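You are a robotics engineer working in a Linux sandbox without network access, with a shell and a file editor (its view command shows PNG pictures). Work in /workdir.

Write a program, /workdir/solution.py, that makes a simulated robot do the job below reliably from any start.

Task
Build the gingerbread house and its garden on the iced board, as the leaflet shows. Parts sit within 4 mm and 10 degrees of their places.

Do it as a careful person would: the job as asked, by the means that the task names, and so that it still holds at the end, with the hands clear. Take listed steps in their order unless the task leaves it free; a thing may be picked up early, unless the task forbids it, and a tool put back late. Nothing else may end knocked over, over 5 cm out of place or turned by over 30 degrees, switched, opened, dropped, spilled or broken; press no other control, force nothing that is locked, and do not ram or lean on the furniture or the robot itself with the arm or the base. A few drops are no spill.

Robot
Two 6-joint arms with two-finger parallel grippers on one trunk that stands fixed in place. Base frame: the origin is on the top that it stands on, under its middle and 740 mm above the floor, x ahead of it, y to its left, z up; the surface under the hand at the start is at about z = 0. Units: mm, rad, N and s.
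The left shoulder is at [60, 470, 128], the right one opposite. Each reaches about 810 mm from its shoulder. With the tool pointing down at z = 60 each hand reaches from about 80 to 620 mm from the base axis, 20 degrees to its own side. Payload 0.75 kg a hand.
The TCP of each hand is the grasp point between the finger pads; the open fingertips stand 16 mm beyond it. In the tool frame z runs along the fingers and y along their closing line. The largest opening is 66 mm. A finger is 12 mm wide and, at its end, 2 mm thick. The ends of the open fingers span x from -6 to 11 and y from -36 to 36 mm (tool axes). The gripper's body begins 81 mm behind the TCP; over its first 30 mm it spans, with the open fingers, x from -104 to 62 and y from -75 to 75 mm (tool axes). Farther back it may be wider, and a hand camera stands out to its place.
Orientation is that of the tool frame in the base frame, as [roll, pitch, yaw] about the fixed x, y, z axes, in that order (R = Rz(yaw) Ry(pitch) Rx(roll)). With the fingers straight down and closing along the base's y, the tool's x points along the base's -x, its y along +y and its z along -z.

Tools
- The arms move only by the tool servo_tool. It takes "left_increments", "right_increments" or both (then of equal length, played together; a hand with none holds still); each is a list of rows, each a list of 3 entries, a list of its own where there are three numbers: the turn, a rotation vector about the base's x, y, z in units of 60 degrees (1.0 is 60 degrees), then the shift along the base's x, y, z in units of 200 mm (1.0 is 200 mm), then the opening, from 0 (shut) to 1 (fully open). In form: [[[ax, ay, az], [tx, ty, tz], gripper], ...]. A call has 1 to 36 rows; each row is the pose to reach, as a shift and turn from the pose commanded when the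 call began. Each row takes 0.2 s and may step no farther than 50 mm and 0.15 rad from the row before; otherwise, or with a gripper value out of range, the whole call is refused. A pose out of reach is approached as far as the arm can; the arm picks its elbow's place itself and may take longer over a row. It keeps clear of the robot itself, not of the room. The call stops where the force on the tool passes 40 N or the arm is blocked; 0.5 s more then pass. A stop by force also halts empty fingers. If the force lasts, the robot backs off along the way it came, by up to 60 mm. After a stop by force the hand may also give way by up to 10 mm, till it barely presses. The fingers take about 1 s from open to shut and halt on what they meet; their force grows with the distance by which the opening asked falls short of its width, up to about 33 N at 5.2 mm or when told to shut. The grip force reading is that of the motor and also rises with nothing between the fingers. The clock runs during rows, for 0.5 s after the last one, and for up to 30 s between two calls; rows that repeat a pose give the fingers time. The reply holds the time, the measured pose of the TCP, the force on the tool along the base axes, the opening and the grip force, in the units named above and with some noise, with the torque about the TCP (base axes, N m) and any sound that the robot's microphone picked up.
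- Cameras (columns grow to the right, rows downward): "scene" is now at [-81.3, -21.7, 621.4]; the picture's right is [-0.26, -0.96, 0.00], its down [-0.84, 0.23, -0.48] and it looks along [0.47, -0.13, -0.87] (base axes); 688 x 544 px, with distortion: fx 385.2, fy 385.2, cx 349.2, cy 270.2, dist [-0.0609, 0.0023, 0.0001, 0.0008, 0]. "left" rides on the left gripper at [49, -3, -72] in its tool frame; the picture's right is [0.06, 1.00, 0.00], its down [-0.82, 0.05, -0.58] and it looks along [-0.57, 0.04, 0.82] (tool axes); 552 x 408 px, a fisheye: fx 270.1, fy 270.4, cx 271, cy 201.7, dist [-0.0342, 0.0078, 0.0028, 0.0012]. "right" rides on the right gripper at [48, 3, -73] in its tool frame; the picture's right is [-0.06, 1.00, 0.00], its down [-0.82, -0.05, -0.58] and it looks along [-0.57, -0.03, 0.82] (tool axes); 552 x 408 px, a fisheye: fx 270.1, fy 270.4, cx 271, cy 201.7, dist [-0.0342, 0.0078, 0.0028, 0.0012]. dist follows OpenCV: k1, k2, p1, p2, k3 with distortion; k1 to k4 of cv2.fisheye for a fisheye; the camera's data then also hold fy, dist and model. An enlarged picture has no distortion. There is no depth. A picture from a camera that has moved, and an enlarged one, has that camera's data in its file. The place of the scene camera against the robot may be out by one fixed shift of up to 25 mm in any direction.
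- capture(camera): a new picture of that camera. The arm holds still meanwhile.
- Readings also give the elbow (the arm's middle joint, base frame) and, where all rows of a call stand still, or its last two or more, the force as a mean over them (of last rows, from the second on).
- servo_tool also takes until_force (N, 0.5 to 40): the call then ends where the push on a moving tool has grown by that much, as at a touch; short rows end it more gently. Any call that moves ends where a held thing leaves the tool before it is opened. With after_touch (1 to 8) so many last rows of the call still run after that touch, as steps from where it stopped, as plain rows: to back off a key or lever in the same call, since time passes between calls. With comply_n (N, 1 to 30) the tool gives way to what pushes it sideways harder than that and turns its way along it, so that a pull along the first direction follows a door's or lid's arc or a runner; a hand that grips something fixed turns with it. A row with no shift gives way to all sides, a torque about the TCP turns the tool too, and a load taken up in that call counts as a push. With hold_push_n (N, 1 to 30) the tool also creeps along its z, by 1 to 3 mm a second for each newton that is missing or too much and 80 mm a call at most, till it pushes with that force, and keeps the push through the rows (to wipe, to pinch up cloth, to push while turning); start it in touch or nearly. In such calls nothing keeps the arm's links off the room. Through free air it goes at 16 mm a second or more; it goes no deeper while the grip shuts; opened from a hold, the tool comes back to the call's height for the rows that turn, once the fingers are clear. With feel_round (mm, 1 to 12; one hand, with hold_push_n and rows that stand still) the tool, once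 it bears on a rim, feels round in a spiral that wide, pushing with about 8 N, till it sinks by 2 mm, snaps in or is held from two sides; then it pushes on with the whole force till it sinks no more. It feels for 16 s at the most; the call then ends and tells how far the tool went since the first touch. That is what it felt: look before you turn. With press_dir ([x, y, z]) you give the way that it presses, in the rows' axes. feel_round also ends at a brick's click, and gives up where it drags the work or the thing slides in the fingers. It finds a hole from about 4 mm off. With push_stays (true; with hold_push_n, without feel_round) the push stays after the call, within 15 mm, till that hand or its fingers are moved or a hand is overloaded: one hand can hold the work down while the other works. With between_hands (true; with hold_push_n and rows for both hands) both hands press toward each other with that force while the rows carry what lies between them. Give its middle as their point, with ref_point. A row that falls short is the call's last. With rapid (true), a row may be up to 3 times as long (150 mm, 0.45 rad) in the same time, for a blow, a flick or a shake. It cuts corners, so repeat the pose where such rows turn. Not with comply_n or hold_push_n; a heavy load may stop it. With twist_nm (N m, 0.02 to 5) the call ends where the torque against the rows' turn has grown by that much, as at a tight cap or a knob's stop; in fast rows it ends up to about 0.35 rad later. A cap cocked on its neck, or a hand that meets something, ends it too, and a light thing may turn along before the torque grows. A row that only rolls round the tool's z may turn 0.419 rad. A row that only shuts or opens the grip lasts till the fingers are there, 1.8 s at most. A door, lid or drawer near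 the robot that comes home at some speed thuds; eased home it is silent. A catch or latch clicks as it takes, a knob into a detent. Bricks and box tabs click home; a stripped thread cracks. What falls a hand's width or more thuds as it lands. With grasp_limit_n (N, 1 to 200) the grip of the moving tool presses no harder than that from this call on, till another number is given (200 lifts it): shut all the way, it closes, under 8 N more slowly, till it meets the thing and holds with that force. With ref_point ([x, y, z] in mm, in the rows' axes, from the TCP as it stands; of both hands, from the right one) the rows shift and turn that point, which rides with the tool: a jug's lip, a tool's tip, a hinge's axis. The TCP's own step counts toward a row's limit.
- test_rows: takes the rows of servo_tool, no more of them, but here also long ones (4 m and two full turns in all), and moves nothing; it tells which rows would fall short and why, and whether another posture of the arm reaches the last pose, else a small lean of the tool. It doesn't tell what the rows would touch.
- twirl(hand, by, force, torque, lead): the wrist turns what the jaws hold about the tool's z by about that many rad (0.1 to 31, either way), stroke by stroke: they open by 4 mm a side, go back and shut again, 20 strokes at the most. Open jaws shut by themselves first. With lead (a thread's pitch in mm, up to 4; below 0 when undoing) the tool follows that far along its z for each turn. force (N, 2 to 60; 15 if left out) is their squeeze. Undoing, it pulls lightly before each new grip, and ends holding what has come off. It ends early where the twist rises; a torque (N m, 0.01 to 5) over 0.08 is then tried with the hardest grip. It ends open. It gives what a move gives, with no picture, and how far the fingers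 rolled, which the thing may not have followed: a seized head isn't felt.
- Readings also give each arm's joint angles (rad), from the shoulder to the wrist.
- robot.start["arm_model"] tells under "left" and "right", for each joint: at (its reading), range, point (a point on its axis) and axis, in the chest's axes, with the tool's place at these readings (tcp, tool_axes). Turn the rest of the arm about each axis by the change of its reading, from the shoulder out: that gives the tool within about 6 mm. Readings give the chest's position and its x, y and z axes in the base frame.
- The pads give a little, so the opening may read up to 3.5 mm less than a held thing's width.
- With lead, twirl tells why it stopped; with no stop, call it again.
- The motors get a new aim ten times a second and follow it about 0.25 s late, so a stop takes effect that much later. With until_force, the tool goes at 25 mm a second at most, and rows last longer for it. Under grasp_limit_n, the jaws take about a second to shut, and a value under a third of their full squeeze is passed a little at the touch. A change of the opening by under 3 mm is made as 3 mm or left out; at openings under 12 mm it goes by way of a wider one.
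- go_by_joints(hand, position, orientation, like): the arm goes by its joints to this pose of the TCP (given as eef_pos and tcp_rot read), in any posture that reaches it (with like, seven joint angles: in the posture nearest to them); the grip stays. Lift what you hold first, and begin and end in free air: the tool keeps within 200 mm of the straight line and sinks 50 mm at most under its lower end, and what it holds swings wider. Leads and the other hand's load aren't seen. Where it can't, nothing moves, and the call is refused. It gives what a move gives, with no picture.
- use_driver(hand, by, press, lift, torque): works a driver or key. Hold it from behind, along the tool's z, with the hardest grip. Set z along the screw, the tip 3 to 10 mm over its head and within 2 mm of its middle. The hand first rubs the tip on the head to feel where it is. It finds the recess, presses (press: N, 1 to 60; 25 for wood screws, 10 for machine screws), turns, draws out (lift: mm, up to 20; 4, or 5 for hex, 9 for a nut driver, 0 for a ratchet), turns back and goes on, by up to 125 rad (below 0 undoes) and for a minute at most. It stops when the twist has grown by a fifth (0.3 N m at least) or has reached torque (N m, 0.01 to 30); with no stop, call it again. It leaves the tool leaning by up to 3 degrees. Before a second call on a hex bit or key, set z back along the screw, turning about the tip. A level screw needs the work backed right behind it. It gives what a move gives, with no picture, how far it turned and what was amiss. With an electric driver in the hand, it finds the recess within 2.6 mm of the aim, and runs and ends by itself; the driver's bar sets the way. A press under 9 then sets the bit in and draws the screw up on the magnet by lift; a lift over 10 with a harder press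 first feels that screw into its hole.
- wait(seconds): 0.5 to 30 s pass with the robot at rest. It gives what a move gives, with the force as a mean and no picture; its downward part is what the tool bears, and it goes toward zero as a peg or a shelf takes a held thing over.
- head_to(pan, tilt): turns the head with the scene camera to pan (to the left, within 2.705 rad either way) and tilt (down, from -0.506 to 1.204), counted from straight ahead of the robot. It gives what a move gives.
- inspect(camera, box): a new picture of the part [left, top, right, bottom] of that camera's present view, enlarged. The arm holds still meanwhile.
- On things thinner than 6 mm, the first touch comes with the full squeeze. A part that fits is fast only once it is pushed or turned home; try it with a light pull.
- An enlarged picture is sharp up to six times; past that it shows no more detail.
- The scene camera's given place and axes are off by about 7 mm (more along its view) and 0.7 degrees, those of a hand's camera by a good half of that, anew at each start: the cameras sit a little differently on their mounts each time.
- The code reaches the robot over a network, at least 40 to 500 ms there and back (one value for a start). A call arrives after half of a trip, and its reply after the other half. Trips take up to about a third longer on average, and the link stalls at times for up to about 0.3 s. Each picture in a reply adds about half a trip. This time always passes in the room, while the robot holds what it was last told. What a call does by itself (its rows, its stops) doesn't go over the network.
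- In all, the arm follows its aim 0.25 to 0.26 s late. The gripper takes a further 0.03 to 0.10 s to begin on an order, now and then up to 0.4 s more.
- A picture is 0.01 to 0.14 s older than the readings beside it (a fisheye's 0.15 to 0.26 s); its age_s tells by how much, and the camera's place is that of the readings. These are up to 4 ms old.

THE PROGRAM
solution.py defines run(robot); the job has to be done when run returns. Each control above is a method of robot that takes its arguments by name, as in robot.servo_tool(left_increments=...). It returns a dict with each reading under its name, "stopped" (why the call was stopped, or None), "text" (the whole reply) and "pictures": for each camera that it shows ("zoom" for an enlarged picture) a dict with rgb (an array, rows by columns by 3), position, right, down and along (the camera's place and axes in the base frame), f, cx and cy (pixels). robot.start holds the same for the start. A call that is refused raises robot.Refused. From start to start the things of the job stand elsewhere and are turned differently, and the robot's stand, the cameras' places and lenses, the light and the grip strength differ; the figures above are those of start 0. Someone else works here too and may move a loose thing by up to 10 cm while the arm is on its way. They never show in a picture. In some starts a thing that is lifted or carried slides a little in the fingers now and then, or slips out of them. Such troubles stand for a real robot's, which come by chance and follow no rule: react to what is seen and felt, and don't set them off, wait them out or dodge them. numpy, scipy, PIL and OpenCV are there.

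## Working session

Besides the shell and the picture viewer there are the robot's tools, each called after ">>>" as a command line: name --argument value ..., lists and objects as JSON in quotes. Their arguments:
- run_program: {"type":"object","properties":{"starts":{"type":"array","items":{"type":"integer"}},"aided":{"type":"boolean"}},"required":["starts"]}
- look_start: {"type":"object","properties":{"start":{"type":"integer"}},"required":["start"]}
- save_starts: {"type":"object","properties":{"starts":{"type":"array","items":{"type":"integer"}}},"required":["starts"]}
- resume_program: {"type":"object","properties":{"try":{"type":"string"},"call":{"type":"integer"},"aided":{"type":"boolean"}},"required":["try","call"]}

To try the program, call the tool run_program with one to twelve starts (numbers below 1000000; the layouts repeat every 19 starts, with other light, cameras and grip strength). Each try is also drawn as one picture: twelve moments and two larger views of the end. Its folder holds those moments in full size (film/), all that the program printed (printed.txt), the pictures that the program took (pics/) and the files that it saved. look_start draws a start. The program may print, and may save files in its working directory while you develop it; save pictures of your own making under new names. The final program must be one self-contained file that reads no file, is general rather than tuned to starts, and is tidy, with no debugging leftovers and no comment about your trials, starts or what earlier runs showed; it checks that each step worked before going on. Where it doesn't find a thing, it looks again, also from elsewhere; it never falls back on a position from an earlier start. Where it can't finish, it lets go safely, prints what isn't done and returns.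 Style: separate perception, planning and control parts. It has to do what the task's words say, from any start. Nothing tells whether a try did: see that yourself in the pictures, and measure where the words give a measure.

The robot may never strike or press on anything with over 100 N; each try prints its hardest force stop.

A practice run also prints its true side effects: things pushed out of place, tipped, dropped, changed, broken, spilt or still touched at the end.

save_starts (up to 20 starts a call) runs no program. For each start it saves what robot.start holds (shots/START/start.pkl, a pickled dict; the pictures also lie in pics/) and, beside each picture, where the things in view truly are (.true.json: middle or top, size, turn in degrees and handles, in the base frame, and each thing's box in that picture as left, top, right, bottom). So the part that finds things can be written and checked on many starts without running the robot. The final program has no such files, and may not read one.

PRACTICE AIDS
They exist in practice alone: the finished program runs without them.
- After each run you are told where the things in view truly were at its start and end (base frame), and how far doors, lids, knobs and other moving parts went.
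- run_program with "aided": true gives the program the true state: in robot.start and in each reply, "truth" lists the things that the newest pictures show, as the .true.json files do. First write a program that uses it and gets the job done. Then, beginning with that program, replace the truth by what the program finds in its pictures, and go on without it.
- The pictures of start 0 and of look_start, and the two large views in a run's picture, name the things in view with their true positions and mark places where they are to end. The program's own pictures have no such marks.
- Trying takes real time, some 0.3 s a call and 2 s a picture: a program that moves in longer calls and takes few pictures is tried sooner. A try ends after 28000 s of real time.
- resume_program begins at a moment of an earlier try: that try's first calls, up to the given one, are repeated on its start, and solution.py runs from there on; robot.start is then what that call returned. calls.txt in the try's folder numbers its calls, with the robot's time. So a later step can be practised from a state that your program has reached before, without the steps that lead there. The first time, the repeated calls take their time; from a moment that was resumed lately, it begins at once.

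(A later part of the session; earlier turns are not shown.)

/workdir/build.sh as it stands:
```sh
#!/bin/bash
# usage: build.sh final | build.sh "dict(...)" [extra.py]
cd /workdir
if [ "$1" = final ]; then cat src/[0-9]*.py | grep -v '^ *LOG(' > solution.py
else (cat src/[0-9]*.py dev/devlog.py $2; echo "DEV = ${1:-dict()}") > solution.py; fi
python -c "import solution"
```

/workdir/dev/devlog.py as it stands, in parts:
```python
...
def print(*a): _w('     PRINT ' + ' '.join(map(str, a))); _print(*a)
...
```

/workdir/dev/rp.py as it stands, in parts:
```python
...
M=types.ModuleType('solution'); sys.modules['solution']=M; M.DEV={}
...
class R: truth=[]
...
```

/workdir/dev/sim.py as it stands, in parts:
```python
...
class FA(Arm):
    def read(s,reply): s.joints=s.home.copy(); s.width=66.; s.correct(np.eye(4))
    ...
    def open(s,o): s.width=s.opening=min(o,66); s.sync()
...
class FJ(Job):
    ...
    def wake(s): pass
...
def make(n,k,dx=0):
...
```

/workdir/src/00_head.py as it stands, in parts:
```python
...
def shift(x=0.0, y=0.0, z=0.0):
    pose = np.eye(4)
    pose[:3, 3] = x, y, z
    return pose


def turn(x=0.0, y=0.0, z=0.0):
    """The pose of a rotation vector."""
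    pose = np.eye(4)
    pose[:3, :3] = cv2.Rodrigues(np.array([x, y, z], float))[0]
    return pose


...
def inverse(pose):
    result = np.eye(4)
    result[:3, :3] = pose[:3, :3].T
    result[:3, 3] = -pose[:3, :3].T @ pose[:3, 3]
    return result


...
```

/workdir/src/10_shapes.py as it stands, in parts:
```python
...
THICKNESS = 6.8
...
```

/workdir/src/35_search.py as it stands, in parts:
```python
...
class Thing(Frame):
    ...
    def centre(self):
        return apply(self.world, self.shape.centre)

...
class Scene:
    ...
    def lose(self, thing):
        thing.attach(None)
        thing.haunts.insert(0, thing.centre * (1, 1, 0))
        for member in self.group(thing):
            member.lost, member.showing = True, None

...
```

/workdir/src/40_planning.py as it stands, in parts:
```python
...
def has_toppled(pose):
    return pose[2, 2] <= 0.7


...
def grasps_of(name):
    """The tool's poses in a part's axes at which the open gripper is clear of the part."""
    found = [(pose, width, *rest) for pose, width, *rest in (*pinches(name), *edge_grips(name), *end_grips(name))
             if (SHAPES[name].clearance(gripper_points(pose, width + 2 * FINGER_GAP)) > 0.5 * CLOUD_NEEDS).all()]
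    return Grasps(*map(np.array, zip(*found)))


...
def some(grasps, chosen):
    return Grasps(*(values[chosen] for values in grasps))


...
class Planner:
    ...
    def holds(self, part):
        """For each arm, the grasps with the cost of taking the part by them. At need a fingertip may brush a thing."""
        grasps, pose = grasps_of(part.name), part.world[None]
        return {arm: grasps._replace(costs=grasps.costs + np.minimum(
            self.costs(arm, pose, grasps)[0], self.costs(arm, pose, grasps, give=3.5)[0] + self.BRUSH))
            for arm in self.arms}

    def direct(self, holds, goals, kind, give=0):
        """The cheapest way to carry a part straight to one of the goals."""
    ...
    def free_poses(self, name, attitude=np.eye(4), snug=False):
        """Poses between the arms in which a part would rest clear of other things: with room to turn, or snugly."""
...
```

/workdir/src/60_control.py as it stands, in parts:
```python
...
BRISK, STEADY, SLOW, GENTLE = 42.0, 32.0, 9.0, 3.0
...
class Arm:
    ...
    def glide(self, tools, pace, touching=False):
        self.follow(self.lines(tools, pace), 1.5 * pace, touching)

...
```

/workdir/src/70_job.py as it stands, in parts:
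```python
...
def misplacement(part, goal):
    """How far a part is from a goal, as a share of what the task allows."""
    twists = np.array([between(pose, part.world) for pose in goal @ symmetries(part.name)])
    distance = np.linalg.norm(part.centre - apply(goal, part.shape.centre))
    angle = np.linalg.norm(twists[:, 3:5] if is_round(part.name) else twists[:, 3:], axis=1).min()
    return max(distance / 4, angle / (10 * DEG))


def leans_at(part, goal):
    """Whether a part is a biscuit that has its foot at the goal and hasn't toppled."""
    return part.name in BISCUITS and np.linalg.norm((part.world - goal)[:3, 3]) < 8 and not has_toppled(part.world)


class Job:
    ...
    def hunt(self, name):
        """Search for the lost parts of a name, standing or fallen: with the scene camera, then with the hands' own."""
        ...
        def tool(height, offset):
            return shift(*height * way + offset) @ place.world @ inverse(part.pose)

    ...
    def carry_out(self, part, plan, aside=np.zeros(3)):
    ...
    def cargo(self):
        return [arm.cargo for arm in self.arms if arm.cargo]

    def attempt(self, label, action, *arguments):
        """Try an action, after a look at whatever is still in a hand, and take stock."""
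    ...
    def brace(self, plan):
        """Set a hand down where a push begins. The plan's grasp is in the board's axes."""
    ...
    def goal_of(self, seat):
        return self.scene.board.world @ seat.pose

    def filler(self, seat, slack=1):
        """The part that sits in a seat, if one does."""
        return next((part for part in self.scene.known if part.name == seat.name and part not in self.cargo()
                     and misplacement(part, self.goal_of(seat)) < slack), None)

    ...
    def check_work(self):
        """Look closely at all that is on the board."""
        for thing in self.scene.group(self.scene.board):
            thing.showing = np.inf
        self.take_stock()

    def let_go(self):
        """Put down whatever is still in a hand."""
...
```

```bash
cd /workdir; cat dev/sim.py; cat dev/sim5.py; cat > dev/x48.py <<'E'
def _tr(R, name):
    return [(np.round(t['centre'], 1).tolist(), t['tilt']) for t in R.truth if name in t['name']]
def lean_gable(job, seat, dist):
    part = job.filler(seat, 1.6); goal = job.goal_of(seat)
    grasps = some(grasps_of(part.name), (grasps_of(part.name).widths == THICKNESS) & (grasps_of(part.name).poses[:, 2, 2] < -0.8) & (grasps_of(part.name).poses[:, 2, 3] > 80))
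    planner = job.planner(without=part)
    plan = planner.direct({arm: grasps for arm in job.arms}, goal[None], "seat")
    job.brace(plan._replace(grasp=plan.grasp._replace(poses=inverse(job.scene.board.pose) @ goal @ plan.grasp.poses)))
    arm = plan.arm; way = job.scene.board.pose[:3, 1] * dist
    arm.glide([shift(*way) @ shift(z=-3) @ arm.tool.pose], GENTLE, touching=True)
    arm.open(40)
    arm.glide([shift(z=50) @ arm.tool.pose], SLOW)
def lay_gumdrop(job, name):
    part = min((p for p in job.scene.known if p.name == name), key=lambda p: np.linalg.norm(p.centre[:2] - (300, 0)))
    planner = job.planner(without=part)
    poses = planner.free_poses(name, turn(x=np.pi / 2))
    rng = np.random.default_rng(int(abs(part.centre[0] * 100))); poses = poses[rng.choice(len(poses), 24, replace=False)]
    plan = planner.direct(planner.holds(part), poses, "top")
    try: job.carry_out(part, plan)
    finally:
        if part not in job.cargo(): job.scene.lose(part)
def experiment(R, job=None):
    if job is None: job = Job(R); job.wake()
    seat = job.seats[0]
    while not job.filler(seat) and job.tries[seat.label] < 3:
        job.tries[seat.label] += 1; job.attempt(seat.label, job.fill, seat)
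    job.attempt('lean', lean_gable, job, seat, 38)
    job.check_work()
    for k in range(2):
        parts = [p for p in job.scene.things if p.name == seat.name]; part = parts[0]
        print('gable', _tr(R, 'window'), part.lost, misplacement(part, job.goal_of(seat)), leans_at(part, job.goal_of(seat)))
        if part.lost: job.hunt(seat.name)
        if not part.lost and not job.filler(seat, 0.7) and leans_at(part, job.goal_of(seat)): job.attempt('straighten', job.straighten, part, seat)
    print('gable', _tr(R, 'window'), part.lost, misplacement(part, job.goal_of(seat)))
    seat = next(s for s in job.seats if s.label == 'left yellow gumdrop')
    job.attempt('lay', lay_gumdrop, job, seat.name)
    print('laid', _tr(R, 'yellow'))
    other = [p for p in job.scene.known if p.name == seat.name and not has_toppled(p.world)]
    spare = job.spare_parts
    job.spare_parts = lambda s: [p for p in spare(s) if p not in other]
    job.__class__.__getstate__ = lambda s: {k: v for k, v in s.__dict__.items() if k != 'spare_parts'}
    for k in range(4):
        if not job.filler(seat):
            job.attempt(seat.label, job.fill, seat); print('after', _tr(R, 'yellow'))
    job.let_go()
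    print('filled', bool(job.filler(seat)))
E
```

```text
"""Kinematic run of Job on the surveyed layouts: python sim.py [-v] [dx=..] layout[:errset] ..."""
from rp import *
import time
def errsets():
    f='/tmp/errs.pkl'
    if not os.path.exists(f):
        out=[]
        for d in sorted(glob.glob('/workdir/runs/0[12]*/state')):
            s=sorted(glob.glob(d+'/*.pkl'))
            try: job=M._U(open(s[0],'rb')).load()
            except Exception as e: continue
            e=[a.model.errors for a in job.arms]
            if len(e[0])==18 and not any(np.abs(e[0]-o[0])[:6].max()<0.01 for o in out): out.append(e)
        pickle.dump(out,open(f,'wb'))
    return pickle.load(open(f,'rb'))
class FA(Arm):
    def read(s,reply): s.joints=s.home.copy(); s.width=66.; s.correct(np.eye(4))
    def anchor(s): pass
    command=property(lambda s:s.joints-s.friction.lag(s.joints,np.zeros(6)))
    def rest(s): pass
    def sync(s):
        s.correct(s.correction)
        for side,f in zip(SIDES,s.fingers): f.pose=shift(y=side*s.width/2)
    def follow(s,legs,pace,touching=False):
        s.joints=np.array(legs[-1][-1]); s.width=s.opening or s.width; s.sync()
    def open(s,o): s.width=s.opening=min(o,66); s.sync()
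    def shut(s,f): s.width=s.opening-2*FINGER_GAP-.5 if s.opening<66 else 57; s.opening=0; s.sync()
M.Arm=FA
def _drive(orders,**k):
    assert len({len(c) for c in orders.values()})==1
    for a,c in orders.items(): a.rows(c); a.joints=c[-1]+a.friction.lag(c[-1],np.zeros(6)); a.sync()
M.drive=_drive
class FJ(Job):
    def take_stock(s):
        for arm in sorted(s.arms,key=s.check_cargo)*3:
            if np.abs(arm.joints-arm.home).max()>.05:
                try: s.travel(arm,arm.home)
                except Setback: pass
    def sight(s,*a): return []
    def sight_board(s,*a): return []
    def locate(s,*a,**k): return True
    def wake(s): pass
class Sc(Scene):
    def confirm(s,*a,**k): pass
    def search(s,*a,**k): pass
class RB: start={}
def make(n,k,dx=0):
    things,cl=pickle.load(open(f'/tmp/scene{n}.pkl','rb')); cl=cl.astype(np.float32)
    job=FJ(RB); job.scene=Sc()
    for nm,T in things:
        t=next(t for t in job.scene.things if t.name==nm and t.lost); t.lost=False
        if t.parent is None: t.pose=T
    job.scene.board.pose=shift(dx)@job.scene.board.pose
    class N:
        def clutter(s,p): return cl.copy()
    job.clutter=Heights.of_clutter(N(),job.columns)
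    E=errsets()
    for i,a in enumerate(job.arms):
        job.scene.grippers+=[a.hand,*a.fingers]
        a.eye=types.SimpleNamespace(frame=Frame(shift(49,0,-72)@turn(y=-.61)@turn(z=np.pi/2),parent=a.hand))
        if k: a.model.errors=E[(k-1)%len(E)][i].copy(); a.model.errors[12:14]=0
        a.sync(); a.tool.doubt=np.eye(6)
    job.head=types.SimpleNamespace(frame=Frame(shift(-78,-20,621)))
    return job
if __name__=='__main__':
    dx=0
    for spec in sys.argv[1:]:
        if spec.startswith('dx='): dx=float(spec[3:]); continue
        n,_,k=spec.partition(':'); job=make(int(n),int(k or 0),dx); out=[]; t0=time.time()
        ab=lambda l:''.join(w[0] for w in l.split())
        def log(tag,*a,**kw):
            if tag=='plan' and (a[2]!='seat' or a[3]>1.8): out.append('%s:%s%s%.1f'%(ab(a[0]),a[1][0].upper(),a[2][0] if a[2]!='seat' else '',a[3]))
            if tag=='slide': out.append('slide(%.1f %s)'%a[:2])
        M.LOG=log; M.print=lambda s: out.append('['+ab(s.split(':')[0])+' '+s.split(':')[1][-12:]+']')
        job.do(); miss=[s for s in job.seats if not job.filler(s)]
        o=[x for i,x in enumerate(out) if i==0 or x!=out[i-1]]
        print(spec,'x%.0f'%job.scene.board.pose[0,3],'%.0fs'%(time.time()-t0),' '.join(o),'MISSING %d'%len(miss) if miss else '',flush=True)
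from sim import *
np.set_printoptions(precision=1,suppress=True,linewidth=200)
def prep(n,k,upto):
    job=make(n,k); b=job.scene.board; used=[]
    for seat in job.seats[:upto]:
        t=next(t for t in job.scene.things if t.name==seat.name and t not in used); used.append(t); t.lost=False; t.parent,t.pose=b,seat.pose
    return job,used
rng=np.random.default_rng(1); res=[]
for i in range(int(sys.argv[1])):
    n=[8,7,3,0,12,14][i%6]; up=int(rng.choice([12,14,16])); job,used=prep(n,1+i%5,up); seat=job.seats[up]; b=job.scene.board
    t=next(t for t in job.scene.things if t.name==seat.name and t not in used); t.lost=False
    H=job.planner(without=t).heights
    while True:
        x,y,yaw=rng.uniform(-75,75),rng.uniform(-108,-10),rng.uniform(0,360)
        t.pose=b.pose@shift(x,y,13)@turn(z=yaw*DEG)@grounded(t.name,turn(x=97*DEG))
        pts=apply(t.world,SHAPES[t.name].points)
        if min(o.shape.clearance(apply(inverse(o.world),pts+.7*UP)).min() for o in [b]+used)>0: break
    t.haunts=[t.centre]; job.study=lambda p:None; out=[]
    def log(tag,*a,**kw):
        if tag=='plan': out.append('%s%.0f'%(a[2][0],a[3]))
    M.LOG=log; M.print=lambda s: out.extend(['!',s[-9:]])
    for j in range(5):
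        if not job.filler(seat) and '!' not in out: job.attempt(seat.label,job.fill,seat)
        if t.lost: out.append('~%.0f'%(np.arccos(t.world[2,2])/DEG)); t.lost=False; t.pose=shift(*t.centre[:2])
    res.append(bool(job.filler(seat))); print('%d(%d,%d,%d)%s%s'%(n,x,y,yaw,''.join(out),'' if res[-1] else ' NOT'),end=' | ',flush=True)
print('\nOK',sum(res),'of',len(res))
```

```bash
cd /workdir/dev; export OMP_NUM_THREADS=1 OPENBLAS_NUM_THREADS=1; cat > t50.py <<'E'
from sim import *
exec(open('x48.py').read(), M.__dict__)
M.LOG=lambda tag,*a,**k: print(tag,a[:4]) if tag in('plan','slide','step') else None
M.print=print
job=make(8,2); job.hunt=lambda n:None
class R: truth=[]
M.experiment(R,job)
E
timeout 100 python t50.py 2>&1 | tail -20 | cut -c1-200; cd ..; ./build.sh "dict(run=experiment)" dev/x48.py
```

```text
slide (np.float64(0.06092348395734167), 'right', array([  7.3,  93.5, 106.5,  -0. ,  -2.8,   0. ]))
gable [] False 2.186161505167491e-20 True
gable [] False 2.186161505167491e-20 True
gable [] False 2.186161505167491e-20
step ('lay',)
plan ('yellow gumdrop', 'left', 'top', np.float64(1.3901799107119035))
laid []
step ('left yellow gumdrop',)
left yellow gumdrop: no yellow gumdrop is to be seen
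after []
step ('left yellow gumdrop',)
left yellow gumdrop: no yellow gumdrop is to be seen
after []
step ('left yellow gumdrop',)
left yellow gumdrop: no yellow gumdrop is to be seen
after []
step ('left yellow gumdrop',)
left yellow gumdrop: no yellow gumdrop is to be seen
after []
filled False
```

>>> run_program --starts '[193,194,195,196,197,198]' --aided true

```text
start 193: the program ran to its end; ended at 408 s after 244 calls; force stops 0; side effects: none; picture: runs/048_start193/film.png
truly, at the start (base frame, mm): iced cake board middle [391.0, -44.0, 11.0], turned -89.0 degrees; window gable middle [491.0, 224.0, 62.0], turned -97.0 degrees; door gable middle [449.0, 230.0, 62.0], turned -97.0 degrees; gingerbread wall middle [366.0, 240.0, 40.0], turned -97.0 degrees; gingerbread wall middle [407.0, 235.0, 40.0], turned -97.0 degrees; gingerbread roof middle [376.0, 380.0, 10.0], turned 107.0 degrees; gingerbread roof middle [199.0, 347.0, 10.0], turned 160.0 degrees; gingerbread chimney middle [591.0, 287.0, 20.0], turned -115.0 degrees; gingerbread tree middle [462.0, -269.0, 50.0], turned -89.0 degrees; gingerbread tree middle [504.0, -268.0, 50.0], turned -89.0 degrees; gingerbread man middle [420.0, -270.0, 44.0], turned -89.0 degrees; sugar snowman middle [219.0, -222.0, 24.0], turned -90.0 degrees; gingerbread fence middle [336.0, -271.0, 29.0], turned -89.0 degrees; gingerbread fence middle [378.0, -270.0, 29.0], turned -89.0 degrees; red gumdrop middle [153.0, -86.0, 9.0], turned 67.0 degrees; red gumdrop middle [200.0, -392.0, 9.0], turned 78.0 degrees
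truly, at the end (base frame, mm): iced cake board middle [391.0, -44.0, 11.0], turned -89.0 degrees; window gable middle [484.0, -43.0, 66.0], turned -89.0 degrees; door gable middle [449.0, 230.0, 62.0], turned -97.0 degrees; gingerbread wall middle [366.0, 240.0, 40.0], turned -97.0 degrees; gingerbread wall middle [407.0, 235.0, 40.0], turned -97.0 degrees; gingerbread roof middle [376.0, 380.0, 10.0], turned 107.0 degrees; gingerbread roof middle [199.0, 347.0, 10.0], turned 160.0 degrees; gingerbread chimney middle [591.0, 287.0, 20.0], turned -115.0 degrees; gingerbread tree middle [462.0, -269.0, 50.0], turned -89.0 degrees; gingerbread tree middle [504.0, -268.0, 50.0], turned -89.0 degrees; gingerbread man middle [420.0, -270.0, 44.0], turned -89.0 degrees; sugar snowman middle [219.0, -222.0, 24.0], turned -90.0 degrees; gingerbread fence middle [336.0, -271.0, 29.0], turned -89.0 degrees; gingerbread fence middle [378.0, -270.0, 29.0], turned -89.0 degrees; red gumdrop middle [153.0, -86.0, 9.0], turned 67.0 degrees; red gumdrop middle [200.0, -392.0, 9.0], turned 78.0 degrees
gable [([504.0, -43.0, 64.0], 23)] False 5.375547645970622 True
gable [([484.0, -43.0, 66.0], 0)] False 0.18847718322636464 True
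gable [([484.0, -43.0, 66.0], 0)] False 0.18847718322636464
laid []
after []
after []
filled True
real 574 s, robot calls 491 s, cpu 70 s

start 194: the program ran to its end; ended at 234 s after 140 calls; force stops 0; side effects: none; picture: runs/048_start194/film.png
truly, at the start (base frame, mm): iced cake board middle [358.0, -37.0, 11.0], turned -89.0 degrees; window gable middle [490.0, 249.0, 62.0], turned -76.0 degrees; door gable middle [449.0, 239.0, 62.0], turned -76.0 degrees; gingerbread wall middle [367.0, 219.0, 40.0], turned -76.0 degrees; gingerbread wall middle [408.0, 229.0, 40.0], turned -76.0 degrees; gingerbread roof middle [128.0, 112.0, 10.0], turned -178.0 degrees; gingerbread roof middle [136.0, 300.0, 10.0], turned 150.0 degrees; gingerbread chimney middle [295.0, 199.0, 20.0], turned 0.0 degrees; gingerbread tree middle [460.0, -235.0, 50.0], turned -90.0 degrees; gingerbread tree middle [502.0, -235.0, 50.0], turned -90.0 degrees; gingerbread man middle [418.0, -235.0, 44.0], turned -90.0 degrees; sugar snowman middle [152.0, -325.0, 24.0], turned 146.0 degrees; gingerbread fence middle [334.0, -235.0, 29.0], turned -90.0 degrees; gingerbread fence middle [376.0, -235.0, 29.0], turned -90.0 degrees; red gumdrop middle [389.0, -391.0, 9.0], turned -17.0 degrees; red gumdrop middle [426.0, -330.0, 9.0], turned 17.0 degrees
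truly, at the end (base frame, mm): iced cake board middle [358.0, -37.0, 11.0], turned -89.0 degrees; window gable middle [451.0, -36.0, 66.0], turned -89.0 degrees; door gable middle [449.0, 239.0, 62.0], turned -76.0 degrees; gingerbread wall middle [367.0, 219.0, 40.0], turned -76.0 degrees; gingerbread wall middle [408.0, 229.0, 40.0], turned -76.0 degrees; gingerbread roof middle [128.0, 112.0, 10.0], turned -178.0 degrees; gingerbread roof middle [136.0, 300.0, 10.0], turned 150.0 degrees; gingerbread chimney middle [295.0, 199.0, 20.0], turned 0.0 degrees; gingerbread tree middle [460.0, -235.0, 50.0], turned -90.0 degrees; gingerbread tree middle [502.0, -235.0, 50.0], turned -90.0 degrees; gingerbread man middle [418.0, -235.0, 44.0], turned -90.0 degrees; sugar snowman middle [152.0, -325.0, 24.0], turned 146.0 degrees; gingerbread fence middle [334.0, -235.0, 29.0], turned -90.0 degrees; gingerbread fence middle [376.0, -235.0, 29.0], turned -90.0 degrees; red gumdrop middle [389.0, -391.0, 9.0], turned -17.0 degrees; red gumdrop middle [426.0, -330.0, 9.0], turned 17.0 degrees
gable [([469.0, -36.0, 65.0], 21)] False 4.876402310167441 True
gable [([451.0, -36.0, 66.0], 0)] False 0.06887662394913481 True
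gable [([451.0, -36.0, 66.0], 0)] False 0.06887662394913481
lay: the yellow gumdrop can't be brought there
laid []
left yellow gumdrop: no yellow gumdrop is to be seen
after []
left yellow gumdrop: no yellow gumdrop is to be seen
after []
left yellow gumdrop: no yellow gumdrop is to be seen
after []
left yellow gumdrop: no yellow gumdrop is to be seen
after []
filled False
real 334 s, robot calls 270 s, cpu 50 s

start 195: the program ran to its end; ended at 291 s after 166 calls; force stops 0; side effects: none; picture: runs/048_start195/film.png
truly, at the start (base frame, mm): iced cake board middle [391.0, -83.0, 11.0], turned -87.0 degrees; window gable middle [488.0, 159.0, 62.0], turned -82.0 degrees; door gable middle [446.0, 153.0, 62.0], turned -82.0 degrees; gingerbread wall middle [363.0, 141.0, 40.0], turned -82.0 degrees; gingerbread wall middle [404.0, 147.0, 40.0], turned -82.0 degrees; gingerbread roof middle [150.0, 84.0, 10.0], turned -174.0 degrees; gingerbread roof middle [381.0, 317.0, 10.0], turned 14.0 degrees; gingerbread chimney middle [275.0, 141.0, 20.0], turned 140.0 degrees; gingerbread tree middle [431.0, -287.0, 50.0], turned -92.0 degrees; gingerbread tree middle [473.0, -289.0, 50.0], turned -92.0 degrees; gingerbread man middle [390.0, -285.0, 44.0], turned -92.0 degrees; sugar snowman middle [308.0, -381.0, 24.0], turned -6.0 degrees; gingerbread fence middle [306.0, -282.0, 29.0], turned -92.0 degrees; gingerbread fence middle [348.0, -283.0, 29.0], turned -92.0 degrees; red gumdrop middle [199.0, -24.0, 9.0], turned 21.0 degrees; red gumdrop middle [226.0, -74.0, 9.0], turned -62.0 degrees
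truly, at the end (base frame, mm): iced cake board middle [391.0, -83.0, 11.0], turned -87.0 degrees; window gable middle [484.0, -79.0, 66.0], turned -87.0 degrees; door gable middle [446.0, 153.0, 62.0], turned -82.0 degrees; gingerbread wall middle [363.0, 141.0, 40.0], turned -82.0 degrees; gingerbread wall middle [404.0, 147.0, 40.0], turned -82.0 degrees; gingerbread roof middle [150.0, 84.0, 10.0], turned -174.0 degrees; gingerbread roof middle [381.0, 317.0, 10.0], turned 14.0 degrees; gingerbread chimney middle [275.0, 141.0, 20.0], turned 140.0 degrees; gingerbread tree middle [431.0, -287.0, 50.0], turned -92.0 degrees; gingerbread tree middle [473.0, -289.0, 50.0], turned -92.0 degrees; gingerbread man middle [390.0, -285.0, 44.0], turned -92.0 degrees; sugar snowman middle [308.0, -381.0, 24.0], turned -6.0 degrees; gingerbread fence middle [306.0, -282.0, 29.0], turned -92.0 degrees; gingerbread fence middle [348.0, -283.0, 29.0], turned -92.0 degrees; red gumdrop middle [199.0, -24.0, 9.0], turned 21.0 degrees; red gumdrop middle [226.0, -74.0, 9.0], turned -62.0 degrees
gable [([501.0, -78.0, 64.0], 20)] False 4.575632696833426 True
gable [([484.0, -79.0, 66.0], 0)] False 0.18097981576795844 True
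gable [([484.0, -79.0, 66.0], 0)] False 0.18097981576795844
laid []
left yellow gumdrop: no yellow gumdrop is to be seen
after []
left yellow gumdrop: no yellow gumdrop is to be seen
after []
left yellow gumdrop: no yellow gumdrop is to be seen
after []
left yellow gumdrop: no yellow gumdrop is to be seen
after []
filled False
real 394 s, robot calls 329 s, cpu 53 s

start 196: the program ran to its end; ended at 281 s after 171 calls; force stops 0; side effects: none; picture: runs/048_start196/film.png
truly, at the start (base frame, mm): iced cake board middle [376.0, -37.0, 11.0], turned -86.0 degrees; window gable middle [452.0, 223.0, 62.0], turned -101.0 degrees; door gable middle [411.0, 231.0, 62.0], turned -101.0 degrees; gingerbread wall middle [328.0, 246.0, 40.0], turned -101.0 degrees; gingerbread wall middle [370.0, 238.0, 40.0], turned -101.0 degrees; gingerbread roof middle [125.0, 68.0, 10.0], turned 96.0 degrees; gingerbread roof middle [222.0, 318.0, 10.0], turned -15.0 degrees; gingerbread chimney middle [478.0, 357.0, 20.0], turned 60.0 degrees; gingerbread tree middle [460.0, -235.0, 50.0], turned -90.0 degrees; gingerbread tree middle [502.0, -235.0, 50.0], turned -90.0 degrees; gingerbread man middle [418.0, -235.0, 44.0], turned -90.0 degrees; sugar snowman middle [154.0, -144.0, 24.0], turned -167.0 degrees; gingerbread fence middle [334.0, -235.0, 29.0], turned -90.0 degrees; gingerbread fence middle [376.0, -235.0, 29.0], turned -90.0 degrees; red gumdrop middle [134.0, -316.0, 9.0], turned -133.0 degrees; red gumdrop middle [213.0, -107.0, 9.0], turned -100.0 degrees
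truly, at the end (base frame, mm): iced cake board middle [376.0, -37.0, 11.0], turned -86.0 degrees; window gable middle [469.0, -31.0, 66.0], turned 94.0 degrees; door gable middle [411.0, 231.0, 62.0], turned -101.0 degrees; gingerbread wall middle [328.0, 246.0, 40.0], turned -101.0 degrees; gingerbread wall middle [370.0, 238.0, 40.0], turned -101.0 degrees; gingerbread roof middle [125.0, 68.0, 10.0], turned 96.0 degrees; gingerbread roof middle [222.0, 318.0, 10.0], turned -15.0 degrees; gingerbread chimney middle [478.0, 357.0, 20.0], turned 60.0 degrees; gingerbread tree middle [460.0, -235.0, 50.0], turned -90.0 degrees; gingerbread tree middle [502.0, -235.0, 50.0], turned -90.0 degrees; gingerbread man middle [418.0, -235.0, 44.0], turned -90.0 degrees; sugar snowman middle [154.0, -144.0, 24.0], turned -167.0 degrees; gingerbread fence middle [334.0, -235.0, 29.0], turned -90.0 degrees; gingerbread fence middle [376.0, -235.0, 29.0], turned -90.0 degrees; red gumdrop middle [134.0, -316.0, 9.0], turned -133.0 degrees; red gumdrop middle [213.0, -107.0, 9.0], turned -100.0 degrees
gable [([487.0, -29.0, 65.0], 21)] False 4.740612661563347 True
gable [([469.0, -31.0, 66.0], 0)] False 0.1123646620673163 True
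gable [([469.0, -31.0, 66.0], 0)] False 0.1123646620673163
laid []
left yellow gumdrop: no yellow gumdrop is to be seen
after []
left yellow gumdrop: no yellow gumdrop is to be seen
after []
left yellow gumdrop: no yellow gumdrop is to be seen
after []
left yellow gumdrop: no yellow gumdrop is to be seen
after []
filled False
real 379 s, robot calls 315 s, cpu 53 s

start 197: the program ran to its end; ended at 315 s after 160 calls; force stops 0; side effects: none; picture: runs/048_start197/film.png
truly, at the start (base frame, mm): iced cake board middle [369.0, 20.0, 11.0], turned -93.0 degrees; window gable middle [414.0, 292.0, 62.0], turned -73.0 degrees; door gable middle [373.0, 281.0, 62.0], turned -73.0 degrees; gingerbread wall middle [293.0, 257.0, 40.0], turned -73.0 degrees; gingerbread wall middle [333.0, 269.0, 40.0], turned -73.0 degrees; gingerbread roof middle [130.0, 97.0, 10.0], turned -4.0 degrees; gingerbread roof middle [76.0, 247.0, 10.0], turned -31.0 degrees; gingerbread chimney middle [266.0, 457.0, 20.0], turned 19.0 degrees; gingerbread tree middle [406.0, -216.0, 50.0], turned -95.0 degrees; gingerbread tree middle [448.0, -220.0, 50.0], turned -95.0 degrees; gingerbread man middle [364.0, -213.0, 44.0], turned -95.0 degrees; sugar snowman middle [114.0, -42.0, 24.0], turned -115.0 degrees; gingerbread fence middle [281.0, -206.0, 29.0], turned -95.0 degrees; gingerbread fence middle [323.0, -209.0, 29.0], turned -95.0 degrees; red gumdrop middle [217.0, -131.0, 9.0], turned 85.0 degrees; red gumdrop middle [331.0, -337.0, 9.0], turned -45.0 degrees
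truly, at the end (base frame, mm): iced cake board middle [369.0, 20.0, 11.0], turned -93.0 degrees; window gable middle [462.0, 16.0, 66.0], turned -93.0 degrees; door gable middle [373.0, 281.0, 62.0], turned -73.0 degrees; gingerbread wall middle [293.0, 257.0, 40.0], turned -73.0 degrees; gingerbread wall middle [333.0, 269.0, 40.0], turned -73.0 degrees; gingerbread roof middle [130.0, 97.0, 10.0], turned -4.0 degrees; gingerbread roof middle [76.0, 247.0, 10.0], turned -31.0 degrees; gingerbread chimney middle [266.0, 457.0, 20.0], turned 19.0 degrees; gingerbread tree middle [406.0, -216.0, 50.0], turned -95.0 degrees; gingerbread tree middle [448.0, -220.0, 50.0], turned -95.0 degrees; gingerbread man middle [364.0, -213.0, 44.0], turned -95.0 degrees; sugar snowman middle [114.0, -42.0, 24.0], turned -115.0 degrees; gingerbread fence middle [281.0, -206.0, 29.0], turned -95.0 degrees; gingerbread fence middle [323.0, -209.0, 29.0], turned -95.0 degrees; red gumdrop middle [217.0, -131.0, 9.0], turned 85.0 degrees; red gumdrop middle [331.0, -337.0, 9.0], turned -45.0 degrees
window gable: the window gable has slid in the fingers
window gable: the window gable has slid in the fingers
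gable [([481.0, 14.0, 64.0], 22)] False 4.970997278759411 True
gable [([462.0, 16.0, 66.0], 0)] False 0.2862061413866942 True
gable [([462.0, 16.0, 66.0], 0)] False 0.2862061413866942
lay: the yellow gumdrop can't be brought there
laid []
left yellow gumdrop: no yellow gumdrop is to be seen
after []
left yellow gumdrop: no yellow gumdrop is to be seen
after []
left yellow gumdrop: no yellow gumdrop is to be seen
after []
left yellow gumdrop: no yellow gumdrop is to be seen
after []
filled False
real 441 s, robot calls 347 s, cpu 81 s

start 198: the program ran to its end; ended at 282 s after 174 calls; force stops 0; side effects: none; picture: runs/048_start198/film.png
truly, at the start (base frame, mm): iced cake board middle [368.0, -36.0, 11.0], turned -92.0 degrees; window gable middle [484.0, 223.0, 62.0], turned -82.0 degrees; door gable middle [442.0, 218.0, 62.0], turned -82.0 degrees; gingerbread wall middle [359.0, 206.0, 40.0], turned -82.0 degrees; gingerbread wall middle [401.0, 212.0, 40.0], turned -82.0 degrees; gingerbread roof middle [241.0, 166.0, 10.0], turned -79.0 degrees; gingerbread roof middle [199.0, 359.0, 10.0], turned 155.0 degrees; gingerbread chimney middle [391.0, 369.0, 20.0], turned 159.0 degrees; gingerbread tree middle [395.0, -242.0, 50.0], turned -90.0 degrees; gingerbread tree middle [437.0, -242.0, 50.0], turned -90.0 degrees; gingerbread man middle [353.0, -242.0, 44.0], turned -90.0 degrees; sugar snowman middle [399.0, -379.0, 24.0], turned 116.0 degrees; gingerbread fence middle [269.0, -242.0, 29.0], turned -90.0 degrees; gingerbread fence middle [311.0, -242.0, 29.0], turned -90.0 degrees; red gumdrop middle [207.0, 59.0, 9.0], turned -149.0 degrees; red gumdrop middle [178.0, -113.0, 9.0], turned 76.0 degrees
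truly, at the end (base frame, mm): iced cake board middle [368.0, -36.0, 11.0], turned -92.0 degrees; window gable middle [462.0, -39.0, 66.0], turned -92.0 degrees; door gable middle [442.0, 218.0, 62.0], turned -82.0 degrees; gingerbread wall middle [359.0, 206.0, 40.0], turned -82.0 degrees; gingerbread wall middle [401.0, 212.0, 40.0], turned -82.0 degrees; gingerbread roof middle [241.0, 166.0, 10.0], turned -79.0 degrees; gingerbread roof middle [199.0, 359.0, 10.0], turned 155.0 degrees; gingerbread chimney middle [391.0, 369.0, 20.0], turned 159.0 degrees; gingerbread tree middle [395.0, -242.0, 50.0], turned -90.0 degrees; gingerbread tree middle [437.0, -242.0, 50.0], turned -90.0 degrees; gingerbread man middle [353.0, -242.0, 44.0], turned -90.0 degrees; sugar snowman middle [399.0, -379.0, 24.0], turned 116.0 degrees; gingerbread fence middle [269.0, -242.0, 29.0], turned -90.0 degrees; gingerbread fence middle [311.0, -242.0, 29.0], turned -90.0 degrees; red gumdrop middle [207.0, 59.0, 9.0], turned -149.0 degrees; red gumdrop middle [178.0, -113.0, 9.0], turned 76.0 degrees
gable [([480.0, -40.0, 65.0], 21)] False 4.811058671813966 True
gable [([462.0, -39.0, 66.0], 0)] False 0.1906119129261358 True
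gable [([462.0, -39.0, 66.0], 0)] False 0.1906119129261358
laid []
left yellow gumdrop: no yellow gumdrop is to be seen
after []
left yellow gumdrop: no yellow gumdrop is to be seen
after []
left yellow gumdrop: no yellow gumdrop is to be seen
after []
left yellow gumdrop: no yellow gumdrop is to be seen
after []
filled False
real 395 s, robot calls 331 s, cpu 53 s
```

```bash
cd /workdir; for s in 193 195 196 198; do echo == $s; sed -n '/step lay/,$p' runs/048_start$s/log.txt | cut -c1-210 | head -50; done
```

```text
== 193
 347 c145 step lay
 348 c145 plan yellow gumdrop right top 1.29 [ 0.  10.1 20.2  1.9 -1.9  0.6] 30
 350 c146     seek [40, 24]
 350 c146 confirm yellow gumdrop True [ 0. -0. -0.  0. -0.  0.] #55 40/40
 356 c149 locate yellow gumdrop True [-0.7  0.3  0.   0.  -0.   1.4] corr [ 0.  -0.1  0.1 -0.   0.   0. ] #56 97/97
 358 c150 settle right [ 0.6  0.1 -1.2 -0.1  0.2  0.2]
 360 c152 gripped yellow gumdrop 16.10 17.80 [ 0.3  0.7 -0.8 -0.2  0.2  0.2]
 376 c157     seek [221, 206]
 376 c157 locate yellow gumdrop True [0.1 0.2 0.5 1.6 0.1 0.1] corr [ 0.8  1.1  0.1 -0.   0.2 -0. ] #57 46/47 | 33/34 72/75 77/79
 384 c161     seek [196, 180]
 384 c161 locate yellow gumdrop True [-0.   0.1  0.1  1.   0.2  0.1] corr [ 1.   0.8 -0.1 -0.1  0.2  0. ] #58 54/63 | 29/29 60/60 62/62
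 387 c163 settle right [ 0.6  1.4 -1.2  0.2 -0.   0.1]
 387 c163 hovering yellow gumdrop [ 0.6  1.4 -1.2  0.2 -0.   0.1]
 389 c164 lowered yellow gumdrop [ 1.1  0.2  0.4  0.  -0.2 -0. ]
 390 c165 lowered yellow gumdrop [-0.5  0.  -0.8 -0.1 -0.1 -0.1]
 396 c170 locate yellow gumdrop True [-1.1  0.3 -0.8  0.5 -0.4 -0.4] corr [ 1.   0.9  0.2 -0.1  0.3  0. ] #59 86/90 | 40/40 66/66 77/84
 396 c170 placed yellow gumdrop [-1.1  0.3 -0.8  0.5 -0.4 -0.4]
 406 c173 examine yellow gumdrop [141.  62.  -0.] 0.98 0.53 #60 23/43
 407 c174 examine yellow gumdrop [ 411. -459.   -0.] 0.85 0.31 #61 12/39
 409 c175 examine yellow gumdrop [ 244. -512.   -0.] 0.81 0.37 #62 16/43
 410 c176 examine yellow gumdrop [ 469. -465.   -0.] 0.82 0.21 #63 8/38
     PRINT laid []
 411 c176 step left yellow gumdrop
 418 c178 examine yellow gumdrop [138.  60.  -0.] 0.99 1.00 #64 45/45
 428 c183     seek [116, 96]
 428 c183 study yellow gumdrop [ 0.2 -0.8  0.   0.7 -0.7 -0.2] [134.7  67.1   9.3   1.6   0.3   0.5] #65 46/46 | 72/74
 433 c185 plan yellow gumdrop right tip 4.62 [ 2.5  9.4 21.2  1.8  1.4 -1.1] 30
 435 c186     seek [45, 29]
 435 c186 confirm yellow gumdrop True [-0.   0.   0.1  0.2  0.7  0. ] #66 45/45
 441 c189 locate yellow gumdrop True [ 0.1 -0.3 -0.7 -2.3  0.  -0.2] corr [-0.2 -0.   0.   0.   0.  -0. ] #67 90/90
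 443 c190 settle right [ 0.2 -0.8  0.  -0.1 -0.2  0.1]
 446 c192 gripped yellow gumdrop 16.10 17.80 [ 0.9 -0.8 -0.  -0.1  0.1 -0.1]
 478 c201 examine yellow gumdrop [237.  -4.  -0.] 1.01 1.00 #68 41/41
     PRINT after []
 478 c201 step left yellow gumdrop
 490 c206     seek [128, 108]
 490 c206 study yellow gumdrop [-1.4  0.2  2.7  0.   0.5  3.6] [233.2  -5.    2.7  -0.    0.    0.2] #69 41/41 | 87/87
 497 c208 plan yellow gumdrop right seat 0.01 [ 2.6 -1.5 22.2 -0.8 -3.  -0. ] 30
 499 c209     seek [41, 25]
 499 c209 confirm yellow gumdrop True [-0.  -0.1 -0.  -0.  -0.   0.2] #70 41/41
 509 c212 locate yellow gumdrop True [ 0.7  0.4 -0.  -0.  -0.   0.3] corr [ 0.1 -0.1 -0.2  0.   0.1 -0. ] #71 94/94
 511 c213 settle right [-0.8 -0.6 -0.9  0.1  0.1 -0. ]
 514 c215 gripped yellow gumdrop 16.10 17.80 [-0.9 -0.8 -0.4  0.2  0.1  0. ]
 529 c220   board [ 0.1 -0.1  0.   0.1 -0.1 -0. ] corr [ 0.2 -0.4  0.5 -0.  -0.   0.1] #72 407/410 | 568/569
 529 c220     seek [84, 73]
 529 c220 locate yellow gumdrop True [ 0.1 -0.2 -0.7 -0.4 -0.2 -0. ] corr [ 0.1 -0.3  0.6 -0.  -0.   0.1] #73 58/58 | 17/17 0/0 9/9
 537 c224   board [ 0.1  0.   0.1 -0.  -0.  -0. ] corr [ 0.5 -0.2  0.7  0.   0.   0. ] #74 341/347 | 482/484
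 537 c224     seek [74, 64]
 537 c224 locate yellow gumdrop True [ 0.1 -0.1 -0.4  0.  -0.1  0.1] corr [ 0.5 -0.2  0.7  0.   0.   0. ] #75 55/55 | 15/15 0/0 6/8
 541 c226 settle right [ 0.3 -0.5 -0.5  0.1 -0.2 -0. ]
== 195
 328 c136 step lay
 328 c136 plan yellow gumdrop right top 1.24 [ 0.  10.1 20.2  1.9 -1.9  0.6] 30
 331 c137     seek [44, 28]
 331 c137 confirm yellow gumdrop True [ 0.1  0.1 -0.  -0.  -0.   0. ] #48 44/44
 337 c140 locate yellow gumdrop True [-0.1  0.5  0.   0.  -0.   1.1] corr [ 0.1  0.   0.2 -0.   0.1 -0. ] #49 115/115
 339 c141 settle right [ 0.2 -0.9 -0.9 -0.   0.   0.1]
 342 c143 gripped yellow gumdrop 16.30 17.80 [ 0.2 -1.  -0.3 -0.1  0.   0.2]
 357 c148     seek [272, 254]
 357 c148 locate yellow gumdrop True [ 0.2  0.3  0.1  2.1 -0.1 -0. ] corr [ 0.3  0.7  0.1 -0.2  0.1 -0.1] #50 47/50 | 47/47 95/98 98/107
 365 c152     seek [236, 218]
 365 c152 locate yellow gumdrop True [-0.   0.1 -0.1  1.2 -0.   0.1] corr [ 0.2  1.2  0.3 -0.3  0.1  0. ] #51 59/64 | 40/41 78/85 81/90
 365 c152 settle right [-0.2  0.5 -1.   1.2  0.   0. ]
 365 c152 hovering yellow gumdrop [-0.2  0.5 -1.   1.2  0.   0. ]
 367 c153 lowered yellow gumdrop [-0.1  0.5  0.1  0.4 -0.1  0.1]
 369 c154 lowered yellow gumdrop [ 0.6  0.   0.4 -0.  -0.1  0.3]
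 375 c159 locate yellow gumdrop True [-0.1 -0.3  0.7  0.5  0.3 -0. ] corr [ 0.   0.8 -0.2 -0.3  0.   0.2] #52 92/93 | 48/48 85/92 83/99
 375 c159 placed yellow gumdrop [-0.1 -0.3  0.7  0.5  0.3 -0. ]
 383 c162 examine yellow gumdrop [143. -89.  -0.] 1.00 0.76 #53 34/45
     PRINT laid []
 383 c162 step left yellow gumdrop
     PRINT left yellow gumdrop: no yellow gumdrop is to be seen
     PRINT after []
 386 c163 step left yellow gumdrop
     PRINT left yellow gumdrop: no yellow gumdrop is to be seen
     PRINT after []
 388 c164 step left yellow gumdrop
     PRINT left yellow gumdrop: no yellow gumdrop is to be seen
     PRINT after []
 390 c165 step left yellow gumdrop
     PRINT left yellow gumdrop: no yellow gumdrop is to be seen
     PRINT after []
     PRINT filled False
     PRINT real 394 s, robot calls 329 s, cpu 53 s
== 196
 310 c137 step lay
 310 c137 plan yellow gumdrop left top 1.73 [ 0.  10.1 20.2  1.9 -1.9  0.6] 30
 313 c138     seek [43, 27]
 313 c138 confirm yellow gumdrop True [-0.  -0.   0.  -0.  -0.  -0.1] #46 43/43
 321 c141 locate yellow gumdrop True [-0.2 -0.3  0.   0.  -0.  -2.3] corr [-0.1 -0.   0.   0.   0.  -0. ] #47 119/119
 323 c143 settle left [ 1.2 -0.6 -0.6  0.   0.4  0. ]
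 325 c145 gripped yellow gumdrop 16.10 17.80 [ 1.3 -0.4 -0.5  0.2  0.2  0.1]
 342 c151     seek [209, 192]
 342 c151 locate yellow gumdrop True [-0.3  0.3  1.   1.1  0.5 -0.1] corr [ 0.2 -0.8  0.3 -0.   0.1  0.1] #48 49/54 | 24/26 81/81 65/68
 349 c155     seek [161, 142]
 349 c155 locate yellow gumdrop True [ 0.   0.1  0.2  1.2 -0.2 -0.1] corr [ 0.4 -0.8  0.4  0.   0.1 -0. ] #49 62/67 | 26/26 56/56 26/30
 350 c156 settle left [ 0.6 -0.6 -0.6  0.1 -0.2  0.4]
 350 c156 hovering yellow gumdrop [ 0.6 -0.6 -0.6  0.1 -0.2  0.4]
 352 c157 lowered yellow gumdrop [ 1.   0.9 -1.2  0.2 -0.1  0.1]
 353 c158 lowered yellow gumdrop [-0.8  0.2 -0.4  0.2 -0.   0. ]
 358 c163 locate yellow gumdrop True [-0.8  0.2 -1.9  0.5  0.1 -0.1] corr [ 0.2 -0.9  0.4  0.2  0.1  0. ] #50 102/105 | 39/39 80/84 57/57
 358 c163 placed yellow gumdrop [-0.8  0.2 -1.9  0.5  0.1 -0.1]
 369 c167 examine yellow gumdrop [234.  58.  -0.] 0.97 0.67 #51 28/42
     PRINT laid []
 369 c167 step left yellow gumdrop
     PRINT left yellow gumdrop: no yellow gumdrop is to be seen
     PRINT after []
 372 c168 step left yellow gumdrop
     PRINT left yellow gumdrop: no yellow gumdrop is to be seen
     PRINT after []
 374 c169 step left yellow gumdrop
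     PRINT left yellow gumdrop: no yellow gumdrop is to be seen
     PRINT after []
 376 c170 step left yellow gumdrop
     PRINT left yellow gumdrop: no yellow gumdrop is to be seen
     PRINT after []
     PRINT filled False
     PRINT real 379 s, robot calls 315 s, cpu 53 s
== 198
 315 c134 step lay
 316 c134 plan yellow gumdrop left top 1.31 [ 0.  10.1 20.2  1.9 -1.9  0.6] 30
 318 c135     seek [45, 29]
 318 c135 confirm yellow gumdrop True [-0.1  0.1 -0.  -0.  -0.  -0.1] #46 45/45
 325 c138 locate yellow gumdrop True [-0.2 -0.3  0.   0.  -0.  -2.5] corr [-0.1 -0.   0.  -0.   0.  -0. ] #47 118/118
 327 c139 settle left [-0.5 -0.6 -1.6  0.2  0.1  0. ]
 329 c141 gripped yellow gumdrop 15.80 17.80 [-0.7 -1.  -1.1  0.3  0.2  0.1]
 347 c147     seek [277, 179]
 347 c147 locate yellow gumdrop True [-0.2  0.2  0.7  2.2  0.6 -0.7] corr [ 0.6 -0.9 -0.1  0.1  0.2 -0.1] #48 53/53 | 42/43 99/101 92/98
 355 c151     seek [253, 138]
 355 c151 locate yellow gumdrop True [-0.   0.1 -0.2  0.2  0.5 -0.3] corr [ 0.9 -0.9 -0.   0.2  0.2 -0. ] #49 59/60 | 39/39 85/86 78/84
 356 c152 settle left [-0.7 -0.1 -0.4  0.   0.3 -0. ]
 356 c152 hovering yellow gumdrop [-0.7 -0.1 -0.4  0.   0.3 -0. ]
 358 c153 lowered yellow gumdrop [-0.1  1.7  0.1  0.1  0.2 -0.2]
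 359 c154 lowered yellow gumdrop [-1.1  2.  -0.8  0.2  0.  -0.2]
 365 c158     seek [246, 136]
 365 c158 locate yellow gumdrop True [ 0.   0.1  0.  -0.2  0.3 -0.4] corr [ 0.8 -0.8 -0.1  0.1  0.2 -0.1] #50 54/54 | 37/38 84/84 79/86
 368 c160 settle left [ 0.1  0.8 -0.2  0.1  0.  -0. ]
 368 c160 hovering yellow gumdrop [ 0.1  0.8 -0.2  0.1  0.  -0. ]
 370 c161 lowered yellow gumdrop [ 0.4  1.3 -0.4 -0.   0.   0.1]
 371 c162 lowered yellow gumdrop [ 0.7  0.5  0.3 -0.1 -0.1 -0. ]
 376 c167 locate yellow gumdrop True [ 2.  -0.3  0.4  0.4 -1.  -1.1] corr [ 0.2 -0.9 -0.1  0.2  0.1 -0.2] #51 92/92 | 50/51 96/104 90/95
 376 c167 placed yellow gumdrop [ 2.  -0.3  0.4  0.4 -1.  -1.1]
 385 c170 examine yellow gumdrop [110.  92.  -0.] 0.99 0.65 #52 31/48
     PRINT laid []
 385 c170 step left yellow gumdrop
     PRINT left yellow gumdrop: no yellow gumdrop is to be seen
     PRINT after []
 388 c171 step left yellow gumdrop
     PRINT left yellow gumdrop: no yellow gumdrop is to be seen
     PRINT after []
 390 c172 step left yellow gumdrop
     PRINT left yellow gumdrop: no yellow gumdrop is to be seen
     PRINT after []
 393 c173 step left yellow gumdrop
     PRINT left yellow gumdrop: no yellow gumdrop is to be seen
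     PRINT after []
     PRINT filled False
     PRINT real 395 s, robot calls 331 s, cpu 53 s
```

```bash
cd /workdir; grep -n "haunts" src/*.py; sed -n '/    def lose/,/    def review/p' src/35_search.py | head -150; sed -n '/step left yellow gumdrop/,$p' runs/048_start193/log.txt | tail -8 | cut -c1-160; ./build.sh final; awk 'length>120' solution.py; grep -n "LOG\|DEV\|truth" solution.py; python -m pyflakes solution.py 2>&1 | head
```

```text
src/35_search.py:18:    and haunts are the places where it was lost since it was last gripped.
src/35_search.py:23:        self.name, self.lost, self.showing, self.source, self.haunts = name, lost, None, None, []
src/35_search.py:35:        return min((np.linalg.norm((place - haunt)[:2]) / 120 for haunt in self.haunts), default=0)
src/35_search.py:295:        thing.haunts.insert(0, thing.centre * (1, 1, 0))
src/70_job.py:120:        for target in [place for part in parts for place in part.haunts[:1]] + list(around):
src/70_job.py:144:            if self.scene.examine(arm.eye, part, part.haunts[0] + 14 * UP, fallen=True):
src/70_job.py:252:        arm.cargo, arm.grasp, arm.displays, part.haunts = part, grasp, 0, []
src/70_job.py:528:            if part.haunts and part.parent is None:
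src/70_job.py:534:            if part.haunts or (part.parent is None and has_toppled(part.world)):
    def lose(self, thing):
        thing.attach(None)
        thing.haunts.insert(0, thing.centre * (1, 1, 0))
        for member in self.group(thing):
            member.lost, member.showing = True, None

    def confirm(self, eye, thing):
        """Look closely at a known thing and correct its pose. It is lost if it should show there and doesn't."""
        targets = [thing] if thing is self.board else self.members(thing)
        slotted = thing.name in BISCUITS and thing.parent is not None
        view = eye.view(surroundings(np.concatenate([target.points for target in targets]), 15 + 15 * slotted))
        thing.doubt_rest(0.7 if thing.parent is self.board else 2.5)
        fit = Fit([thing], [(view, targets)], self.bodies)
        if slotted:
            fit.seek(thing.world @ shift(z=2) @ turn(z=np.pi / 2), (3, 9, 0, 0, 7, 0), (0, -19, 19))
        else:
            fit.seek(shift(*thing.centre), (9, 9, 0, 0, 0, 10))
        seen = verdict(fit, targets)
        LOG("confirm", thing.name, seen, fit.departure() / np.repeat([1, DEG], 3), fit=fit)
        if not seen:
            fit.undo()
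        if seen is False and (thing.parent is not self.board or (agreement(view, thing, self.bodies) or 1) < 0.7):
            self.lose(thing)

    def examine(self, eye, thing, place, fallen):
        """Look closely at a place. If the lost thing is there, it is found."""
        group, bodies = self.group(thing), self.bodies
        thing.pose, reach = shift(*place), thing.shape.radius + 20
        top = max(member.points[:, 2].max() for member in group)
        view = eye.view(box(*(middle + np.multiply(SIDES, reach) for middle in place[:2]), (0, top), WHITE)[0])
        novelty, loose, fits = Novelty(view, bodies), fallen or not eye.settled, []
        LOG("shot", self, thing, place, view, fallen)
        matches = novelty.close_matches(group, place, fallen)
        for match, quarter in itertools.product(matches, range(4 if thing is self.board else 1)):
            thing.pose = shift(*match.place) @ match.pose @ turn(z=quarter * np.pi / 2)
            thing.doubt_place((8, 8, 15 if loose else 0.2), 8 if loose else (0.1, 0.1, 8))
            fit = Fit([thing], [(view, group)], bodies + group).scan(shift(*thing.centre), (12, 12, 0, 0, 0, 6))
            fit.refine((24, 16) * fallen + (12, 8, 5, 3))
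            met, sought = np.sum([fit.support(member) for member in group], axis=0)
            fits.append((met / max(sought, 1), merit(match), thing.pose, verdict(fit, group), fit))
        share, score, thing.pose, seen, fit = max(fits, key=lambda entry: entry[0] + entry[1])
        LOG("examine", thing.name, place.round(), round(score, 2), round(share, 2), fit=fit)
        if seen and share > 0.6 and score + share > 1.52:
            for member in group:
                member.lost = False
        return not thing.lost

    def search(self, eye, things, fallen=False, view=None):
        """Look for those of the things that are lost in a camera's whole view. No biscuit stands by itself."""
        view = view or eye.view()
        for name in dict.fromkeys(thing.name for thing in things):
            lost = [thing for thing in things if thing.name == name and thing.lost]
            if lost and (fallen or name not in BISCUITS):
                places = Novelty(view, self.bodies).candidates(self.group(lost[0]), fallen)
                for place in places[:len(lost) + 3 - fallen]:
                    if lost and self.examine(eye, lost[0], place, fallen):
                        lost.pop(0)

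    def review(self, eye, view):
 566 c241 locate yellow gumdrop True [ 0.5  1.1  0.2  0.2 -1.7 -0.2] corr [ 0.5 -0.1  0.1  0.1 -0.1  0.1] #79 77/78 | 22/23 1/1 8/15
 567 c241 placed yellow gumdrop [ 0.5  1.1  0.2  0.2 -1.7 -0.2]
 572 c243 agreement yellow gumdrop 0.72 inf
 573 c244     seek [22, 5]
 573 c244 confirm yellow gumdrop True [ 0.  -0.2  0.   0.  -0.   0. ] #80 23/24
     PRINT after []
     PRINT filled True
     PRINT real 574 s, robot calls 491 s, cpu 70 s
python3.13: No module named pyflakes
```

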